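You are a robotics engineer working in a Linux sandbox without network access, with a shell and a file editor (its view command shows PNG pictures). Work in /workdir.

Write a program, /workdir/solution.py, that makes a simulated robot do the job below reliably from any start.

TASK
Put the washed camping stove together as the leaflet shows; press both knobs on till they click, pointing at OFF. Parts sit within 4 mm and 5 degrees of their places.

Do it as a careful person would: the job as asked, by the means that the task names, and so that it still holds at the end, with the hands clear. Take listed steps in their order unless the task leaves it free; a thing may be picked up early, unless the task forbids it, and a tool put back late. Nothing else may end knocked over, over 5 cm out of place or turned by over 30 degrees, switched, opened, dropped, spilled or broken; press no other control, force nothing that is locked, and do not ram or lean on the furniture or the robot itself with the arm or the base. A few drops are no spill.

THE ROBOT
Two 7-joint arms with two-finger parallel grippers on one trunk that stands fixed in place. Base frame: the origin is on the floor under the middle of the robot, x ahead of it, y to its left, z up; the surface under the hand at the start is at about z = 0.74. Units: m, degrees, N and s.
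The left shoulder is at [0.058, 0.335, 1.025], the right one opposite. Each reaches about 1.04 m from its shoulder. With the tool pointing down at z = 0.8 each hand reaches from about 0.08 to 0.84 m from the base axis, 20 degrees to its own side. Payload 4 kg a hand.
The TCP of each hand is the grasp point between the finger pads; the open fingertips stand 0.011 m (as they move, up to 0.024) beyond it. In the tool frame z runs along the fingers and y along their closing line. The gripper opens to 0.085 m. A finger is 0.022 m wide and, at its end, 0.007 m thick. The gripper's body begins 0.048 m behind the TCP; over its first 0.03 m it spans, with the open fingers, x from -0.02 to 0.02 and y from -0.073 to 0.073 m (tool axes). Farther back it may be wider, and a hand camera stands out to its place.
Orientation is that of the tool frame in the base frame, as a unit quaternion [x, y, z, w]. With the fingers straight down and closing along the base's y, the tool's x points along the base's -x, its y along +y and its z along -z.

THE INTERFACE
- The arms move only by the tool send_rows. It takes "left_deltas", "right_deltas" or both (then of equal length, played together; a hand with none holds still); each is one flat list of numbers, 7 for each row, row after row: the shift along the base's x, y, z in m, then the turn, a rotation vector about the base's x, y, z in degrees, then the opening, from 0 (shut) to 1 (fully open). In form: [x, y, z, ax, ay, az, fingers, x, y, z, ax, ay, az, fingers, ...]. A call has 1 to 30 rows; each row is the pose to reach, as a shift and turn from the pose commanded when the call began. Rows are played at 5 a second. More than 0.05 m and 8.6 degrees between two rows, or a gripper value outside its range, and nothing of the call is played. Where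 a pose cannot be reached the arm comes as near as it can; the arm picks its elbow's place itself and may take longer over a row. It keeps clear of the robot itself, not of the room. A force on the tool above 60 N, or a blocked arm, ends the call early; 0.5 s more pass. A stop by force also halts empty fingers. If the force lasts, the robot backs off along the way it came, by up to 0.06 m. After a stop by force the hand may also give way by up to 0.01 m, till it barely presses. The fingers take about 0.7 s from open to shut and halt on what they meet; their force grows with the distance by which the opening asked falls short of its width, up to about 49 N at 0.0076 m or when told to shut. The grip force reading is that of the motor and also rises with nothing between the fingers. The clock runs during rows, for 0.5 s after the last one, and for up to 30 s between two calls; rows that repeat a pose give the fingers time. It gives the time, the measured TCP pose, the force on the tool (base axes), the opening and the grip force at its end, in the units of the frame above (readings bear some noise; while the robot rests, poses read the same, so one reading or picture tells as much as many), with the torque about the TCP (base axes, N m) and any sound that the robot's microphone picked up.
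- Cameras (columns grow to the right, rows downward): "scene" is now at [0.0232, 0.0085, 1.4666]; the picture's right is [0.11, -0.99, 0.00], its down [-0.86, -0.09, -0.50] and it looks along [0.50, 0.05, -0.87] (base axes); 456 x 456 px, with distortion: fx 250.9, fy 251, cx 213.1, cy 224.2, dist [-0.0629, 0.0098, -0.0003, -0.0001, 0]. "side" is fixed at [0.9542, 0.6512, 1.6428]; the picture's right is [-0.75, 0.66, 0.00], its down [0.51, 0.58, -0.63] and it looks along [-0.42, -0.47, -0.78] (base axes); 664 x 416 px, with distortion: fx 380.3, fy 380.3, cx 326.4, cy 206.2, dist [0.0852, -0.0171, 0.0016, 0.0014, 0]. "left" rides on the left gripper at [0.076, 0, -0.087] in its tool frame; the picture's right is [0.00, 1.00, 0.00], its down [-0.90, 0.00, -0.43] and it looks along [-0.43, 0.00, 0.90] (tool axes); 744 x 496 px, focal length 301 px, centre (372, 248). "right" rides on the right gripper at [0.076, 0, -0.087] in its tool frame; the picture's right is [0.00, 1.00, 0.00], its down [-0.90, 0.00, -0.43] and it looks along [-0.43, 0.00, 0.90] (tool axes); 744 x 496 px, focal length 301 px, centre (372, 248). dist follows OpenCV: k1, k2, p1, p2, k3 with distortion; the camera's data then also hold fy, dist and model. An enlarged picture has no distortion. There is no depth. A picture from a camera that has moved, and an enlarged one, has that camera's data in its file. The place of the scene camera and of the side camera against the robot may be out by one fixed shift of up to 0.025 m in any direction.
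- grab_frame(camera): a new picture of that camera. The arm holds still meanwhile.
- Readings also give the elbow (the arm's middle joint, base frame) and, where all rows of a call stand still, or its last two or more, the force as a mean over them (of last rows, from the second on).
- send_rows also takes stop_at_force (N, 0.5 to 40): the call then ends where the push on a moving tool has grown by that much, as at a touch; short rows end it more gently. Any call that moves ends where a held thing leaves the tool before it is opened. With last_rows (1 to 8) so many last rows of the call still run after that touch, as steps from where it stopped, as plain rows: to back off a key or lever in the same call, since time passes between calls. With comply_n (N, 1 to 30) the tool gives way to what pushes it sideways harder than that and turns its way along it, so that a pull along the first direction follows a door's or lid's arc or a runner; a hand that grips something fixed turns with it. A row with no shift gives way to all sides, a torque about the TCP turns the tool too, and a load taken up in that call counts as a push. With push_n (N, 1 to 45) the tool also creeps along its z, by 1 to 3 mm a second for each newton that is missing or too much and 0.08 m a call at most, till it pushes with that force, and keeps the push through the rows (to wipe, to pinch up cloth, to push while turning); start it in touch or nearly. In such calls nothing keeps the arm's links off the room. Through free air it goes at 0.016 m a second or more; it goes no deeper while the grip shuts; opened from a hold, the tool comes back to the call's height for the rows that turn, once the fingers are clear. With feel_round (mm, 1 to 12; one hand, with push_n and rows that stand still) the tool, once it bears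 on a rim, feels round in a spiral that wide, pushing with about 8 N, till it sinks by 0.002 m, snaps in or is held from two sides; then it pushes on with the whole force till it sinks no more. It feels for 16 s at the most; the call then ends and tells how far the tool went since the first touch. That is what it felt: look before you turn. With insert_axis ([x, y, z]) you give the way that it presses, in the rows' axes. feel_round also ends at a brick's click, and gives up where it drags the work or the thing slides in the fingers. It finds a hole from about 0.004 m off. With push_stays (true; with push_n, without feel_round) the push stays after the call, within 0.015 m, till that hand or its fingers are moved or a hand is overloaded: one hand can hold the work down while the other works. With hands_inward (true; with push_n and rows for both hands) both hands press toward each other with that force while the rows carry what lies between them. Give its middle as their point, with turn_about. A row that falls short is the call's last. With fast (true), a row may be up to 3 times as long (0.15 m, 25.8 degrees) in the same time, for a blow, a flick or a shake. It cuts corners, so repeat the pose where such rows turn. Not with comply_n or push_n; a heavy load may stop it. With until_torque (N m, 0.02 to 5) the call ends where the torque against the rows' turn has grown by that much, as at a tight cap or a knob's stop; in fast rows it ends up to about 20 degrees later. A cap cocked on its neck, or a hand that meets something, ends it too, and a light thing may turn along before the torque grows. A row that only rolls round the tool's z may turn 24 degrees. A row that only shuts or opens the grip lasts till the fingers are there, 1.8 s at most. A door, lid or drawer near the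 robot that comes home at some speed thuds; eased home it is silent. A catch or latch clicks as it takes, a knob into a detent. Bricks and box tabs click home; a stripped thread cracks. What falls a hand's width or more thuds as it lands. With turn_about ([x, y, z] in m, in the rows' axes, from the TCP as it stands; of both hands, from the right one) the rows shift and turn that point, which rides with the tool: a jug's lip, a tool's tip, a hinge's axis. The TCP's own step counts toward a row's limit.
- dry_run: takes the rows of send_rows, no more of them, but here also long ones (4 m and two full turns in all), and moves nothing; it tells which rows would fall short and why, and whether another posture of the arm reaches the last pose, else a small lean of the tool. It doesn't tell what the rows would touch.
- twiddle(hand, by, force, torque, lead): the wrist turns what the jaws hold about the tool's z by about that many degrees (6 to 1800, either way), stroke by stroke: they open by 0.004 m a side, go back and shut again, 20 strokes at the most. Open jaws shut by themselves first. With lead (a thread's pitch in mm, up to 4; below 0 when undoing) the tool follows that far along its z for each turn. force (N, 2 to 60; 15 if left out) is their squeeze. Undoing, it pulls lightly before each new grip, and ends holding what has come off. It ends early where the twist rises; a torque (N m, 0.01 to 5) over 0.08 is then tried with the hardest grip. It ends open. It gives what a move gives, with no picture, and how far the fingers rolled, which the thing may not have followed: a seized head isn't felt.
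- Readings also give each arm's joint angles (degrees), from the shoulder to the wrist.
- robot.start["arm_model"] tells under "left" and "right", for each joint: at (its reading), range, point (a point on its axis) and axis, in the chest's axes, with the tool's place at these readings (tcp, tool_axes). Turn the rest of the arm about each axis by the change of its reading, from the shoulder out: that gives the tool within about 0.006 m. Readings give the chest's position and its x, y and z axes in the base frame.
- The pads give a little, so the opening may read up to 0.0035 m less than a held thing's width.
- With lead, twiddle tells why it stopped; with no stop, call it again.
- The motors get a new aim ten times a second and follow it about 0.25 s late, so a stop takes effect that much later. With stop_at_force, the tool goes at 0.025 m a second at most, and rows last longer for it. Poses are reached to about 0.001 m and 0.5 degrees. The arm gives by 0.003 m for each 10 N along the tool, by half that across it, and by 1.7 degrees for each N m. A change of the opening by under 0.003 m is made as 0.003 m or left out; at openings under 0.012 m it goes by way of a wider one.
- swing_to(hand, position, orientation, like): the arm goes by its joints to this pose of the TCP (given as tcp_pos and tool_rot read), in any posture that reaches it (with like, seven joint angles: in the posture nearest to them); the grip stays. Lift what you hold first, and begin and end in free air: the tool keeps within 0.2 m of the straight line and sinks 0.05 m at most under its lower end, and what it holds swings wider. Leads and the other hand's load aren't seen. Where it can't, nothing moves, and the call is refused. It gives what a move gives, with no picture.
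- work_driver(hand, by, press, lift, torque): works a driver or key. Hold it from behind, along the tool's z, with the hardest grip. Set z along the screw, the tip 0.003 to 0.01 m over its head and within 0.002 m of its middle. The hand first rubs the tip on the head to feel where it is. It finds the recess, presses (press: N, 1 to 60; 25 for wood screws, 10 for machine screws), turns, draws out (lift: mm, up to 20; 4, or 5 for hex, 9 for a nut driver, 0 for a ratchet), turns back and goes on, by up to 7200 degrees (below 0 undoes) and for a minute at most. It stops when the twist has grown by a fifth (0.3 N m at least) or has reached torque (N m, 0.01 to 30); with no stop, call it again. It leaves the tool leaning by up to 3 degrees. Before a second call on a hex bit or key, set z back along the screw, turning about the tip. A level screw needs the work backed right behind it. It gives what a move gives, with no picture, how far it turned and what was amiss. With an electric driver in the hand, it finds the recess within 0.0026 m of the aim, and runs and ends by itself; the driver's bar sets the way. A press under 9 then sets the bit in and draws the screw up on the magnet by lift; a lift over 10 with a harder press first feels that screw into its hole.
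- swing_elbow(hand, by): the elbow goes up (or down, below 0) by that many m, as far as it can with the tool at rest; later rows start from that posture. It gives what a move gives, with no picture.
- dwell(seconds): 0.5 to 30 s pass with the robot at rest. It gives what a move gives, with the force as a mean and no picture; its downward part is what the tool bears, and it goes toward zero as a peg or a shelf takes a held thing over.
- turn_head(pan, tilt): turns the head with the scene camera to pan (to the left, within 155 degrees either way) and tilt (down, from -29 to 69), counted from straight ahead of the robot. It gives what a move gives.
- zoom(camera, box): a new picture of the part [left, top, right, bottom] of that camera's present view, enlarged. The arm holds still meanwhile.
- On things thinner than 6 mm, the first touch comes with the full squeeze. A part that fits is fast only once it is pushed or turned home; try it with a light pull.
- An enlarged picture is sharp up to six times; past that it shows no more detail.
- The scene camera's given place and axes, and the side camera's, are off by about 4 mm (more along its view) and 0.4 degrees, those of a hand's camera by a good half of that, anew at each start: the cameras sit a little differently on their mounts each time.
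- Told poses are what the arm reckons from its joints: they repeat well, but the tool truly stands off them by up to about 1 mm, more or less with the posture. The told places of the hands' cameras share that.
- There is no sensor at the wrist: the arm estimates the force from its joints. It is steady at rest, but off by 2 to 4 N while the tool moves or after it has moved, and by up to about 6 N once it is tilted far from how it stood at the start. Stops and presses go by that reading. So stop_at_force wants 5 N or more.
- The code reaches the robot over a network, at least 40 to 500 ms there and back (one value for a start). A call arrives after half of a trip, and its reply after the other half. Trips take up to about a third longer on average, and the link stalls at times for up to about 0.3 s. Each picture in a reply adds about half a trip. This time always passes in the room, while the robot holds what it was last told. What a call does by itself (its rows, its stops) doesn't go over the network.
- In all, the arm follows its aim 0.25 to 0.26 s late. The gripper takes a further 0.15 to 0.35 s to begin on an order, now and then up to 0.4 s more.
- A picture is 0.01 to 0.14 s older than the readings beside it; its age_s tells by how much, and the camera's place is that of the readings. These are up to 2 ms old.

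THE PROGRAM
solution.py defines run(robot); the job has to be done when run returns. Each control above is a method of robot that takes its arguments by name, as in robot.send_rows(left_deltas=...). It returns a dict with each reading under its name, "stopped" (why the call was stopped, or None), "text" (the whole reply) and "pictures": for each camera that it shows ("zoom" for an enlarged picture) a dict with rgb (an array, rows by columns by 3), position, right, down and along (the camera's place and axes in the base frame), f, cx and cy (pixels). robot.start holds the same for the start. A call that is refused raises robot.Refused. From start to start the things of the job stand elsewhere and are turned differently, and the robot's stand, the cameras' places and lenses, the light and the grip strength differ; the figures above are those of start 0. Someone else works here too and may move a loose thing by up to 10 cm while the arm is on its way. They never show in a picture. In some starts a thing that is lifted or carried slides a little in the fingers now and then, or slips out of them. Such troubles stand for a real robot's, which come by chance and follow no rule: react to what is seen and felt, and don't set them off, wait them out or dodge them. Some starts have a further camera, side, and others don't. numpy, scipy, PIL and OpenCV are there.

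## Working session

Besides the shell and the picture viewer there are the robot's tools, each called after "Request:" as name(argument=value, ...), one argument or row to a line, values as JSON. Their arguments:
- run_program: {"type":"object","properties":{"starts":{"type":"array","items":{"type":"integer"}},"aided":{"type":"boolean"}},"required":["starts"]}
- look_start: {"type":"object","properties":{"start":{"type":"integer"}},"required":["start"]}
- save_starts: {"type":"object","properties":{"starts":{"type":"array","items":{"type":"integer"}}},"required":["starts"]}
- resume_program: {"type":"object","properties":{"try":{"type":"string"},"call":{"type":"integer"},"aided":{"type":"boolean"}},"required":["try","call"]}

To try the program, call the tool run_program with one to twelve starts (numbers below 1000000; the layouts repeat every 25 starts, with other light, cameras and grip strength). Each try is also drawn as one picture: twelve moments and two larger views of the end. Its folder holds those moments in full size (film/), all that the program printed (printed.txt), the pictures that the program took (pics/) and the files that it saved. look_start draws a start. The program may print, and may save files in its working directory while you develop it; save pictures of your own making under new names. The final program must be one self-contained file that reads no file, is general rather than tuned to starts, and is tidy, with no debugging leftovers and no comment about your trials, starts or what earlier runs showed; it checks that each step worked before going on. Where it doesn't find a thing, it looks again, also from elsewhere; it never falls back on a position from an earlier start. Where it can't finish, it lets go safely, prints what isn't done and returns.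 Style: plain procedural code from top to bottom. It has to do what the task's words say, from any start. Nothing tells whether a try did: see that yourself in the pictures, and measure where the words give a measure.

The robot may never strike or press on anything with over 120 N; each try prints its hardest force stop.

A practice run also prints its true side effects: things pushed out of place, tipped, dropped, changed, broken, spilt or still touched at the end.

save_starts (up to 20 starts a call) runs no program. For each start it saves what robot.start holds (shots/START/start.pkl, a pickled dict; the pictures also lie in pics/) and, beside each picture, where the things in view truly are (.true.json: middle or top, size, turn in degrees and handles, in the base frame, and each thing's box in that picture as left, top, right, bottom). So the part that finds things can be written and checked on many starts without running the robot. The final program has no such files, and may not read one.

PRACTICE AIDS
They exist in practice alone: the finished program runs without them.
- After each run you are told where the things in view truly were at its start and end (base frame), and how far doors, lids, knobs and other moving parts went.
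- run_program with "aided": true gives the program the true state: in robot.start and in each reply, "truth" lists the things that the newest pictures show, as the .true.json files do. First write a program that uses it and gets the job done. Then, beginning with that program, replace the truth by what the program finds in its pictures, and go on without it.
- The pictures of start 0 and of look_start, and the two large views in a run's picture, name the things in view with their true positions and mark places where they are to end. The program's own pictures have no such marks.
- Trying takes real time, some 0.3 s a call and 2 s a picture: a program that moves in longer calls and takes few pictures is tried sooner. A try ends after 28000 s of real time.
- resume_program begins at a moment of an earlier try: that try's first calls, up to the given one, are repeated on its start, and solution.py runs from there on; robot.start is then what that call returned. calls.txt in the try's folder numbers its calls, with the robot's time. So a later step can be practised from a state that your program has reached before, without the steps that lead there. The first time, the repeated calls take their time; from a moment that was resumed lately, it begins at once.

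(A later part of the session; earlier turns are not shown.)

Request:
run_program(
  starts=[312,313,314,315,316,317,318,319,320,321,322,323],
)

```text
start 312: the program ran to its end; ended at 567 s after 351 calls; force stops 0; side effects: none; picture: runs/035_start312/film.png
truly, at the start (base frame, m): drip ring middle [0.531, 0.355, 0.747], turned -95.0 degrees; large burner body middle [0.412, 0.318, 0.75], turned -47.0 degrees; large flame ring middle [0.495, -0.115, 0.748], turned 176.0 degrees; large burner cap middle [0.528, 0.563, 0.747], turned -180.0 degrees; pan support middle [0.695, 0.35, 0.768], turned -110.0 degrees; wind shield middle [0.701, 0.474, 0.786], turned -91.0 degrees; drip ring middle [0.494, -0.242, 0.747], turned -163.0 degrees; small burner body middle [0.448, 0.039, 0.75], turned -103.0 degrees; small flame ring middle [0.416, -0.104, 0.748], turned -86.0 degrees; small burner cap middle [0.58, -0.41, 0.747], turned -98.0 degrees; pan support middle [0.695, -0.25, 0.768], turned -70.0 degrees; wind shield middle [0.711, -0.401, 0.786], turned -89.0 degrees; stove knob middle [0.455, 0.19, 0.75], turned -147.0 degrees; stove knob middle [0.439, 0.119, 0.75], turned 162.0 degrees; camping stove middle [0.657, 0.05, 0.781], turned -90.0 degrees; shield stand middle [0.711, -0.401, 0.755], turned -89.0 degrees
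truly, at the end (base frame, m): drip ring middle [0.675, 0.144, 0.805], turned -113.0 degrees; large burner body middle [0.674, 0.145, 0.813], turned -66.0 degrees; large flame ring middle [0.675, 0.145, 0.825], turned -160.0 degrees; large burner cap middle [0.676, 0.145, 0.835], turned 130.0 degrees; pan support middle [0.676, 0.145, 0.826], turned 180.0 degrees; wind shield middle [0.665, 0.236, 0.84], turned -90.0 degrees; drip ring middle [0.674, -0.044, 0.805], turned -142.0 degrees; small burner body middle [0.675, -0.045, 0.813], turned -134.0 degrees; small flame ring middle [0.675, -0.044, 0.825], turned -96.0 degrees; small burner cap middle [0.675, -0.043, 0.835], turned -67.0 degrees; pan support middle [0.675, -0.044, 0.826], turned 0.0 degrees; wind shield middle [0.665, -0.136, 0.84], turned -90.0 degrees; stove knob middle [0.57, 0.082, 0.811], turned -90.0 degrees; stove knob middle [0.57, 0.018, 0.811], turned -90.0 degrees
The large flame ring (left): it is not where it was
The stove is put together.

start 313: the program ran to its end; ended at 518 s after 350 calls; force stops 0; side effects: none; picture: runs/035_start313/film.png
truly, at the start (base frame, m): drip ring middle [0.542, 0.494, 0.747], turned -79.0 degrees; large burner body middle [0.447, 0.36, 0.75], turned -48.0 degrees; large flame ring middle [0.518, 0.253, 0.748], turned -118.0 degrees; large burner cap middle [0.613, 0.628, 0.747], turned 39.0 degrees; pan support middle [0.74, 0.403, 0.768], turned 177.0 degrees; wind shield middle [0.738, 0.519, 0.786], turned -84.0 degrees; drip ring middle [0.553, -0.2, 0.747], turned -96.0 degrees; small burner body middle [0.558, -0.305, 0.75], turned -59.0 degrees; small flame ring middle [0.543, 0.01, 0.748], turned -71.0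 degrees; small burner cap middle [0.507, -0.095, 0.747], turned 105.0 degrees; pan support middle [0.779, -0.202, 0.768], turned 168.0 degrees; wind shield middle [0.69, -0.34, 0.786], turned -79.0 degrees; stove knob middle [0.513, 0.169, 0.75], turned -127.0 degrees; stove knob middle [0.543, 0.076, 0.75], turned -27.0 degrees; shield stand middle [0.738, 0.519, 0.755], turned -84.0 degrees; camping stove middle [0.708, 0.1, 0.781], turned -90.0 degrees
truly, at the end (base frame, m): drip ring middle [0.724, 0.194, 0.805], turned -109.0 degrees; large burner body middle [0.724, 0.194, 0.813], turned -55.0 degrees; large flame ring middle [0.725, 0.194, 0.825], turned -116.0 degrees; large burner cap middle [0.725, 0.194, 0.835], turned -1.0 degrees; pan support middle [0.725, 0.194, 0.826], turned 90.0 degrees; wind shield middle [0.714, 0.286, 0.84], turned -90.0 degrees; drip ring middle [0.724, 0.005, 0.805], turned -36.0 degrees; small burner body middle [0.724, 0.004, 0.813], turned -29.0 degrees; small flame ring middle [0.724, 0.005, 0.825], turned -73.0 degrees; small burner cap middle [0.724, 0.005, 0.835], turned 105.0 degrees; pan support middle [0.724, 0.005, 0.826], turned -180.0 degrees; wind shield middle [0.713, -0.086, 0.84], turned -90.0 degrees; stove knob middle [0.62, 0.132, 0.811], turned -90.0 degrees; stove knob middle [0.62, 0.068, 0.811], turned -90.0 degrees
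The drip ring (left): it is not where it was
The stove is put together.

start 314: the program ran to its end; ended at 621 s after 351 calls; force stops 0; side effects: none; picture: runs/035_start314/film.png
truly, at the start (base frame, m): drip ring middle [0.513, 0.2, 0.747], turned -91.0 degrees; large burner body middle [0.513, 0.075, 0.75], turned -80.0 degrees; large flame ring middle [0.518, -0.27, 0.748], turned 91.0 degrees; large burner cap middle [0.566, 0.332, 0.747], turned 11.0 degrees; pan support middle [0.745, 0.2, 0.768], turned -110.0 degrees; wind shield middle [0.822, 0.332, 0.786], turned -82.0 degrees; drip ring middle [0.58, -0.395, 0.747], turned -90.0 degrees; small burner body middle [0.464, -0.16, 0.75], turned -86.0 degrees; small flame ring middle [0.488, -0.397, 0.748], turned 91.0 degrees; small burner cap middle [0.536, -0.506, 0.747], turned 144.0 degrees; pan support middle [0.731, -0.414, 0.768], turned 101.0 degrees; wind shield middle [0.667, -0.534, 0.786], turned -92.0 degrees; stove knob middle [0.471, 0.001, 0.75], turned 171.0 degrees; stove knob middle [0.524, -0.143, 0.75], turned 146.0 degrees; camping stove middle [0.707, -0.1, 0.781], turned -90.0 degrees; shield stand middle [0.667, -0.534, 0.755], turned -92.0 degrees
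truly, at the end (base frame, m): drip ring middle [0.725, -0.005, 0.805], turned -61.0 degrees; large burner body middle [0.725, -0.005, 0.813], turned -80.0 degrees; large flame ring middle [0.725, -0.006, 0.825], turned 111.0 degrees; large burner cap middle [0.726, -0.006, 0.835], turned -19.0 degrees; pan support middle [0.726, -0.006, 0.826], turned 180.0 degrees; wind shield middle [0.714, 0.086, 0.84], turned -90.0 degrees; drip ring middle [0.725, -0.195, 0.805], turned -90.0 degrees; small burner body middle [0.724, -0.195, 0.813], turned -96.0 degrees; small flame ring middle [0.725, -0.195, 0.825], turned 111.0 degrees; small burner cap middle [0.725, -0.195, 0.835], turned 174.0 degrees; pan support middle [0.725, -0.194, 0.826], turned -179.0 degrees; wind shield middle [0.715, -0.286, 0.84], turned -90.0 degrees; stove knob middle [0.62, -0.068, 0.811], turned -90.0 degrees; stove knob middle [0.62, -0.132, 0.811], turned -90.0 degrees; shield stand middle [0.667, -0.533, 0.755], turned -92.0 degrees
The drip ring (right): it is not where it was
The stove is put together.

start 315: the program ran to its end; ended at 528 s after 349 calls; force stops 0; side effects: none; picture: runs/035_start315/film.png
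truly, at the start (base frame, m): drip ring middle [0.725, 0.412, 0.747], turned 180.0 degrees; large burner body middle [0.553, 0.345, 0.75], turned -105.0 degrees; large flame ring middle [0.521, 0.234, 0.748], turned -151.0 degrees; large burner cap middle [0.522, 0.585, 0.747], turned 64.0 degrees; pan support middle [0.963, 0.395, 0.768], turned -20.0 degrees; wind shield middle [0.666, 0.544, 0.786], turned -80.0 degrees; drip ring middle [0.546, -0.192, 0.747], turned -79.0 degrees; small burner body middle [0.529, -0.306, 0.75], turned -7.0 degrees; small flame ring middle [0.522, -0.047, 0.748], turned 108.0 degrees; small burner cap middle [0.673, -0.429, 0.747], turned 77.0 degrees; pan support middle [0.745, -0.2, 0.768], turned -70.0 degrees; wind shield middle [0.747, -0.356, 0.786], turned -93.0 degrees; stove knob middle [0.542, 0.133, 0.75], turned -39.0 degrees; stove knob middle [0.529, 0.057, 0.75], turned -56.0 degrees; shield stand middle [0.747, -0.356, 0.755], turned -93.0 degrees; camping stove middle [0.708, 0.1, 0.781], turned -90.0 degrees
truly, at the end (base frame, m): drip ring middle [0.724, 0.195, 0.805], turned -169.0 degrees; large burner body middle [0.725, 0.194, 0.813], turned -114.0 degrees; large flame ring middle [0.725, 0.194, 0.825], turned -152.0 degrees; large burner cap middle [0.726, 0.194, 0.835], turned 24.0 degrees; pan support middle [0.725, 0.194, 0.826], turned -90.0 degrees; wind shield middle [0.714, 0.286, 0.84], turned -90.0 degrees; drip ring middle [0.725, 0.005, 0.805], turned -109.0 degrees; small burner body middle [0.724, 0.005, 0.813], turned 22.0 degrees; small flame ring middle [0.724, 0.006, 0.825], turned 106.0 degrees; small burner cap middle [0.724, 0.006, 0.835], turned 87.0 degrees; pan support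 middle [0.724, 0.006, 0.826], turned 0.0 degrees; wind shield middle [0.715, -0.086, 0.84], turned -90.0 degrees; stove knob middle [0.62, 0.132, 0.811], turned -91.0 degrees; stove knob middle [0.62, 0.068, 0.811], turned -90.0 degrees; shield stand middle [0.666, 0.545, 0.755], turned -80.0 degrees
The stove is put together.

start 316: the program ran to its end; ended at 626 s after 362 calls; force stops 0; side effects: none; picture: runs/035_start316/film.png
truly, at the start (base frame, m): drip ring middle [0.545, 0.33, 0.747], turned -75.0 degrees; large burner body middle [0.415, 0.392, 0.75], turned 114.0 degrees; large flame ring middle [0.471, 0.181, 0.748], turned -96.0 degrees; large burner cap middle [0.806, 0.54, 0.747], turned 16.0 degrees; pan support middle [0.793, 0.354, 0.768], turned -107.0 degrees; wind shield middle [0.668, 0.475, 0.786], turned -91.0 degrees; drip ring middle [0.466, -0.27, 0.747], turned 82.0 degrees; small burner body middle [0.502, -0.169, 0.75], turned -174.0 degrees; small flame ring middle [0.467, -0.07, 0.748], turned 111.0 degrees; small burner cap middle [0.531, -0.391, 0.747], turned -111.0 degrees; pan support middle [0.695, -0.25, 0.768], turned -70.0 degrees; wind shield middle [0.756, -0.409, 0.786], turned -112.0 degrees; stove knob middle [0.44, 0.094, 0.75], turned 22.0 degrees; stove knob middle [0.489, 0.004, 0.75], turned -53.0 degrees; shield stand middle [0.668, 0.475, 0.755], turned -91.0 degrees; camping stove middle [0.658, 0.05, 0.781], turned -90.0 degrees
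truly, at the end (base frame, m): drip ring middle [0.674, 0.144, 0.805], turned -85.0 degrees; large burner body middle [0.674, 0.144, 0.813], turned 84.0 degrees; large flame ring middle [0.675, 0.144, 0.825], turned -96.0 degrees; large burner cap middle [0.675, 0.144, 0.835], turned -24.0 degrees; pan support middle [0.675, 0.144, 0.826], turned -180.0 degrees; wind shield middle [0.665, 0.236, 0.84], turned -90.0 degrees; drip ring middle [0.674, -0.044, 0.805], turned 111.0 degrees; small burner body middle [0.674, -0.045, 0.813], turned -174.0 degrees; small flame ring middle [0.675, -0.044, 0.825], turned 92.0 degrees; small burner cap middle [0.675, -0.045, 0.835], turned -81.0 degrees; pan support middle [0.675, -0.044, 0.826], turned 0.0 degrees; wind shield middle [0.665, -0.136, 0.84], turned -90.0 degrees; stove knob middle [0.57, 0.082, 0.811], turned -89.0 degrees; stove knob middle [0.57, 0.018, 0.811], turned -90.0 degrees
The stove is put together.

start 317: the program ran to its end; ended at 538 s after 330 calls; force stops 0; side effects: none; picture: runs/035_start317/film.png
truly, at the start (base frame, m): drip ring middle [0.646, 0.334, 0.747], turned -93.0 degrees; large burner body middle [0.501, 0.234, 0.75], turned -76.0 degrees; large flame ring middle [0.538, 0.145, 0.748], turned -12.0 degrees; large burner cap middle [0.496, 0.481, 0.747], turned -98.0 degrees; pan support middle [0.874, 0.37, 0.768], turned 174.0 degrees; wind shield middle [0.632, 0.499, 0.786], turned -117.0 degrees; drip ring middle [0.58, -0.245, 0.747], turned -90.0 degrees; small burner body middle [0.544, -0.345, 0.75], turned -47.0 degrees; small flame ring middle [0.52, -0.139, 0.748], turned -80.0 degrees; small burner cap middle [0.847, -0.474,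 0.747], turned -179.0 degrees; pan support middle [0.745, -0.25, 0.768], turned -70.0 degrees; wind shield middle [0.732, -0.377, 0.786], turned -90.0 degrees; stove knob middle [0.508, 0.067, 0.75], turned 53.0 degrees; stove knob middle [0.526, -0.019, 0.75], turned 90.0 degrees
truly, at the end (base frame, m): drip ring middle [0.725, 0.145, 0.805], turned -72.0 degrees; large burner body middle [0.724, 0.145, 0.813], turned -86.0 degrees; large flame ring middle [0.725, 0.145, 0.825], turned -12.0 degrees; large burner cap middle [0.725, 0.144, 0.835], turned -138.0 degrees; pan support middle [0.726, 0.144, 0.826], turned 90.0 degrees; wind shield middle [0.714, 0.236, 0.84], turned -90.0 degrees; drip ring middle [0.724, -0.045, 0.805], turned -41.0 degrees; small burner body middle [0.725, -0.045, 0.813], turned -26.0 degrees; small flame ring middle [0.725, -0.045, 0.825], turned -81.0 degrees; small burner cap middle [0.726, -0.045, 0.835], turned -149.0 degrees; pan support middle [0.726, -0.045, 0.826], turned 0.0 degrees; wind shield middle [0.714, -0.136, 0.84], turned -90.0 degrees; stove knob middle [0.62, 0.082, 0.811], turned -89.0 degrees; stove knob middle [0.62, 0.018, 0.811], turned -90.0 degrees; shield stand middle [0.632, 0.499, 0.755], turned -118.0 degrees
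The stove is put together.

start 318: the program ran to its end; ended at 639 s after 351 calls; force stops 0; side effects: none; picture: runs/035_start318/film.png
truly, at the start (base frame, m): drip ring middle [0.498, 0.406, 0.747], turned -117.0 degrees; large burner body middle [0.507, 0.219, 0.75], turned -91.0 degrees; large flame ring middle [0.547, 0.145, 0.748], turned -88.0 degrees; large burner cap middle [0.601, 0.557, 0.747], turned 76.0 degrees; pan support middle [0.681, 0.347, 0.768], turned -175.0 degrees; wind shield middle [0.719, 0.472, 0.786], turned -88.0 degrees; drip ring middle [0.599, -0.243, 0.747], turned -87.0 degrees; small burner body middle [0.527, -0.374, 0.75], turned -14.0 degrees; small flame ring middle [0.463, -0.165, 0.748], turned 89.0 degrees; small burner cap middle [0.657, -0.454, 0.747], turned 150.0 degrees; pan support middle [0.778, -0.241, 0.768], turned -82.0 degrees; wind shield middle [0.686, -0.367, 0.786], turned -93.0 degrees; stove knob middle [0.542, -0.016, 0.75], turned -115.0 degrees; stove knob middle [0.537, -0.145, 0.75], turned -150.0 degrees; shield stand middle [0.686, -0.367, 0.755], turned -93.0 degrees; camping stove middle [0.708, 0.05, 0.781], turned -90.0 degrees
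truly, at the end (base frame, m): drip ring middle [0.724, 0.144, 0.805], turned -157.0 degrees; large burner body middle [0.724, 0.145, 0.813], turned -97.0 degrees; large flame ring middle [0.724, 0.144, 0.825], turned -95.0 degrees; large burner cap middle [0.724, 0.144, 0.835], turned 36.0 degrees; pan support middle [0.725, 0.144, 0.826], turned -180.0 degrees; wind shield middle [0.714, 0.235, 0.84], turned -90.0 degrees; drip ring middle [0.724, -0.045, 0.805], turned -35.0 degrees; small burner body middle [0.724, -0.045, 0.813], turned 15.0 degrees; small flame ring middle [0.724, -0.044, 0.825], turned 89.0 degrees; small burner cap middle [0.725, -0.044, 0.835], turned 160.0 degrees; pan support middle [0.724, -0.044, 0.826], turned 0.0 degrees; wind shield middle [0.713, -0.136, 0.84], turned -90.0 degrees; stove knob middle [0.62, 0.082, 0.811], turned -90.0 degrees; stove knob middle [0.62, 0.018, 0.811], turned -90.0 degrees
The stove is put together.

start 319: the program ran to its end; ended at 588 s after 356 calls; force stops 0; side effects: none; picture: runs/035_start319/film.png
truly, at the start (base frame, m): drip ring middle [0.614, 0.36, 0.747], turned -88.0 degrees; large burner body middle [0.57, 0.242, 0.75], turned -91.0 degrees; large flame ring middle [0.585, 0.166, 0.748], turned -88.0 degrees; large burner cap middle [0.556, 0.503, 0.747], turned -151.0 degrees; pan support middle [0.795, 0.353, 0.768], turned -107.0 degrees; wind shield middle [0.706, 0.518, 0.786], turned -87.0 degrees; drip ring middle [0.625, -0.254, 0.747], turned -89.0 degrees; small burner body middle [0.521, -0.286, 0.75], turned 158.0 degrees; small flame ring middle [0.591, -0.072, 0.748], turned 57.0 degrees; small burner cap middle [0.525, -0.38, 0.747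], turned 176.0 degrees; pan support middle [0.795, -0.25, 0.768], turned -70.0 degrees; wind shield middle [0.673, -0.394, 0.786], turned -104.0 degrees; stove knob middle [0.55, 0.001, 0.75], turned -107.0 degrees; stove knob middle [0.535, 0.063, 0.75], turned 171.0 degrees
truly, at the end (base frame, m): drip ring middle [0.775, 0.144, 0.805], turned -148.0 degrees; large burner body middle [0.775, 0.145, 0.813], turned -71.0 degrees; large flame ring middle [0.775, 0.145, 0.825], turned -78.0 degrees; large burner cap middle [0.775, 0.146, 0.835], turned 179.0 degrees; pan support middle [0.775, 0.145, 0.826], turned -180.0 degrees; wind shield middle [0.764, 0.236, 0.84], turned -90.0 degrees; drip ring middle [0.774, -0.045, 0.805], turned -9.0 degrees; small burner body middle [0.775, -0.045, 0.813], turned 168.0 degrees; small flame ring middle [0.776, -0.045, 0.825], turned 47.0 degrees; small burner cap middle [0.776, -0.044, 0.835], turned -153.0 degrees; pan support middle [0.775, -0.045, 0.826], turned 0.0 degrees; wind shield middle [0.764, -0.136, 0.84], turned -90.0 degrees; stove knob middle [0.67, 0.018, 0.811], turned -90.0 degrees; stove knob middle [0.67, 0.082, 0.811], turned -90.0 degrees
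The stove is put together.

start 320: the program ran to its end; ended at 608 s after 343 calls; force stops 0; side effects: none; picture: runs/035_start320/film.png
truly, at the start (base frame, m): drip ring middle [0.639, 0.313, 0.747], turned -114.0 degrees; large burner body middle [0.453, 0.325, 0.75], turned 118.0 degrees; large flame ring middle [0.516, 0.149, 0.748], turned 142.0 degrees; large burner cap middle [0.548, 0.445, 0.747], turned -124.0 degrees; pan support middle [0.855, 0.297, 0.768], turned -104.0 degrees; wind shield middle [0.703, 0.469, 0.786], turned -106.0 degrees; drip ring middle [0.55, -0.388, 0.747], turned -99.0 degrees; small burner body middle [0.549, -0.218, 0.75], turned -152.0 degrees; small flame ring middle [0.55, -0.142, 0.748], turned -22.0 degrees; small burner cap middle [0.662, -0.495, 0.747], turned -126.0 degrees; pan support middle [0.745, -0.3, 0.768], turned -70.0 degrees; wind shield middle [0.804, -0.462, 0.786], turned -90.0 degrees; stove knob middle [0.485, -0.09, 0.75], turned -155.0 degrees; stove knob middle [0.546, 0.003, 0.75], turned 123.0 degrees; camping stove middle [0.707, 0.0, 0.781], turned -90.0 degrees
truly, at the end (base frame, m): drip ring middle [0.724, 0.094, 0.805], turned -154.0 degrees; large burner body middle [0.725, 0.095, 0.813], turned 98.0 degrees; large flame ring middle [0.725, 0.094, 0.825], turned 146.0 degrees; large burner cap middle [0.726, 0.094, 0.835], turned -150.0 degrees; pan support middle [0.726, 0.094, 0.826], turned -180.0 degrees; wind shield middle [0.715, 0.186, 0.84], turned -90.0 degrees; drip ring middle [0.724, -0.095, 0.805], turned -49.0 degrees; small burner body middle [0.725, -0.095, 0.813], turned -143.0 degrees; small flame ring middle [0.725, -0.094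, 0.825], turned -24.0 degrees; small burner cap middle [0.726, -0.094, 0.835], turned -86.0 degrees; pan support middle [0.726, -0.095, 0.826], turned 0.0 degrees; wind shield middle [0.714, -0.186, 0.84], turned -90.0 degrees; stove knob middle [0.62, -0.032, 0.811], turned -89.0 degrees; stove knob middle [0.62, 0.032, 0.811], turned -90.0 degrees
The stove is put together.

start 321: the program ran to its end; ended at 602 s after 348 calls; force stops 0; side effects: none; picture: runs/035_start321/film.png
truly, at the start (base frame, m): drip ring middle [0.485, 0.274, 0.747], turned -93.0 degrees; large burner body middle [0.53, 0.455, 0.75], turned -178.0 degrees; large flame ring middle [0.478, 0.096, 0.748], turned 59.0 degrees; large burner cap middle [0.802, 0.423, 0.747], turned 108.0 degrees; pan support middle [0.691, 0.259, 0.768], turned -95.0 degrees; wind shield middle [0.649, 0.372, 0.786], turned -93.0 degrees; drip ring middle [0.528, -0.39, 0.747], turned -86.0 degrees; small burner body middle [0.437, -0.196, 0.75], turned 178.0 degrees; small flame ring middle [0.434, -0.266, 0.748], turned 91.0 degrees; small burner cap middle [0.546, -0.545, 0.747], turned 36.0 degrees; pan support middle [0.695, -0.35, 0.768], turned -70.0 degrees; wind shield middle [0.716, -0.512, 0.786], turned -108.0 degrees; stove knob middle [0.451, 0.012, 0.75], turned -120.0 degrees; stove knob middle [0.494, -0.128, 0.75], turned -125.0 degrees; camping stove middle [0.657, -0.05, 0.781], turned -90.0 degrees; shield stand middle [0.649, 0.372, 0.755], turned -93.0 degrees
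truly, at the end (base frame, m): drip ring middle [0.674, 0.044, 0.805], turned -123.0 degrees; large burner body middle [0.675, 0.045, 0.813], turned 152.0 degrees; large flame ring middle [0.675, 0.045, 0.825], turned 69.0 degrees; large burner cap middle [0.676, 0.044, 0.835], turned 79.0 degrees; pan support middle [0.676, 0.044, 0.826], turned -90.0 degrees; wind shield middle [0.665, 0.136, 0.84], turned -90.0 degrees; drip ring middle [0.674, -0.144, 0.805], turned -65.0 degrees; small burner body middle [0.675, -0.145, 0.813], turned 167.0 degrees; small flame ring middle [0.675, -0.144, 0.825], turned 101.0 degrees; small burner cap middle [0.676, -0.144, 0.835], turned 76.0 degrees; pan support middle [0.676, -0.145, 0.826], turned 0.0 degrees; wind shield middle [0.664, -0.236, 0.84], turned -90.0 degrees; stove knob middle [0.57, -0.018, 0.811], turned -90.0 degrees; stove knob middle [0.57, -0.082, 0.811], turned -90.0 degrees
The stove is put together.

start 322: the program ran to its end; ended at 653 s after 351 calls; force stops 0; side effects: none; picture: runs/035_start322/film.png
truly, at the start (base frame, m): drip ring middle [0.49, 0.25, 0.747], turned -169.0 degrees; large burner body middle [0.477, 0.136, 0.75], turned -92.0 degrees; large flame ring middle [0.448, 0.057, 0.748], turned -85.0 degrees; large burner cap middle [0.468, 0.408, 0.747], turned 67.0 degrees; pan support middle [0.695, 0.25, 0.768], turned -110.0 degrees; wind shield middle [0.636, 0.42, 0.786], turned -105.0 degrees; drip ring middle [0.503, -0.365, 0.747], turned 136.0 degrees; small burner body middle [0.49, -0.08, 0.75], turned 106.0 degrees; small flame ring middle [0.437, -0.161, 0.748], turned 6.0 degrees; small burner cap middle [0.534, -0.621, 0.747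], turned -163.0 degrees; pan support middle [0.695, -0.35, 0.768], turned -70.0 degrees; wind shield middle [0.689, -0.512, 0.786], turned -103.0 degrees; stove knob middle [0.438, -0.017, 0.75], turned -122.0 degrees; stove knob middle [0.419, -0.083, 0.75], turned 119.0 degrees; camping stove middle [0.657, -0.05, 0.781], turned -90.0 degrees
truly, at the end (base frame, m): drip ring middle [0.675, 0.044, 0.805], turned 162.0 degrees; large burner body middle [0.674, 0.044, 0.813], turned -83.0 degrees; large flame ring middle [0.674, 0.045, 0.825], turned -82.0 degrees; large burner cap middle [0.675, 0.045, 0.835], turned 37.0 degrees; pan support middle [0.674, 0.045, 0.826], turned 180.0 degrees; wind shield middle [0.664, 0.136, 0.84], turned -90.0 degrees; drip ring middle [0.674, -0.145, 0.805], turned 155.0 degrees; small burner body middle [0.675, -0.145, 0.813], turned 105.0 degrees; small flame ring middle [0.675, -0.145, 0.825], turned 5.0 degrees; small burner cap middle [0.675, -0.145, 0.835], turned -113.0 degrees; pan support middle [0.675, -0.144, 0.826], turned 0.0 degrees; wind shield middle [0.664, -0.236, 0.84], turned -90.0 degrees; stove knob middle [0.57, -0.018, 0.811], turned -89.0 degrees; stove knob middle [0.57, -0.082, 0.811], turned -90.0 degrees; shield stand middle [0.636, 0.42, 0.755], turned -105.0 degrees
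The large flame ring (left): it is not where it was
The stove is put together.

start 323: the program ran to its end; ended at 545 s after 340 calls; force stops 0; side effects: none; picture: runs/035_start323/film.png
truly, at the start (base frame, m): drip ring middle [0.551, 0.299, 0.747], turned -86.0 degrees; large burner body middle [0.463, 0.138, 0.75], turned -164.0 degrees; large flame ring middle [0.452, 0.029, 0.748], turned -104.0 degrees; large burner cap middle [0.54, 0.526, 0.747], turned 151.0 degrees; pan support middle [0.739, 0.254, 0.768], turned -110.0 degrees; wind shield middle [0.62, 0.413, 0.786], turned -86.0 degrees; drip ring middle [0.512, -0.374, 0.747], turned -93.0 degrees; small burner body middle [0.456, -0.252, 0.75], turned -173.0 degrees; small flame ring middle [0.494, -0.153, 0.748], turned -100.0 degrees; small burner cap middle [0.596, -0.589, 0.747], turned 26.0 degrees; pan support middle [0.695, -0.35, 0.768], turned -70.0 degrees; wind shield middle [0.716, -0.515, 0.786], turned -96.0 degrees; stove knob middle [0.472, -0.046, 0.75], turned 131.0 degrees; stove knob middle [0.413, -0.153, 0.75], turned 72.0 degrees; shield stand middle [0.62, 0.413, 0.755], turned -86.0 degrees; camping stove middle [0.657, -0.05, 0.781], turned -90.0 degrees
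truly, at the end (base frame, m): drip ring middle [0.675, 0.044, 0.805], turned -117.0 degrees; large burner body middle [0.675, 0.045, 0.813], turned -164.0 degrees; large flame ring middle [0.675, 0.044, 0.825], turned -94.0 degrees; large burner cap middle [0.676, 0.044, 0.835], turned 101.0 degrees; pan support middle [0.675, 0.043, 0.826], turned -180.0 degrees; wind shield middle [0.664, 0.136, 0.84], turned -90.0 degrees; drip ring middle [0.674, -0.144, 0.805], turned -73.0 degrees; small burner body middle [0.674, -0.145, 0.813], turned -163.0 degrees; small flame ring middle [0.675, -0.146, 0.825], turned -100.0 degrees; small burner cap middle [0.675, -0.145, 0.835], turned 76.0 degrees; pan support middle [0.676, -0.145, 0.826], turned 0.0 degrees; wind shield middle [0.665, -0.236, 0.84], turned -90.0 degrees; stove knob middle [0.57, -0.018, 0.811], turned -90.0 degrees; stove knob middle [0.57, -0.082, 0.811], turned -90.0 degrees; shield stand middle [0.62, 0.414, 0.755], turned -86.0 degrees
The stove is put together.
```

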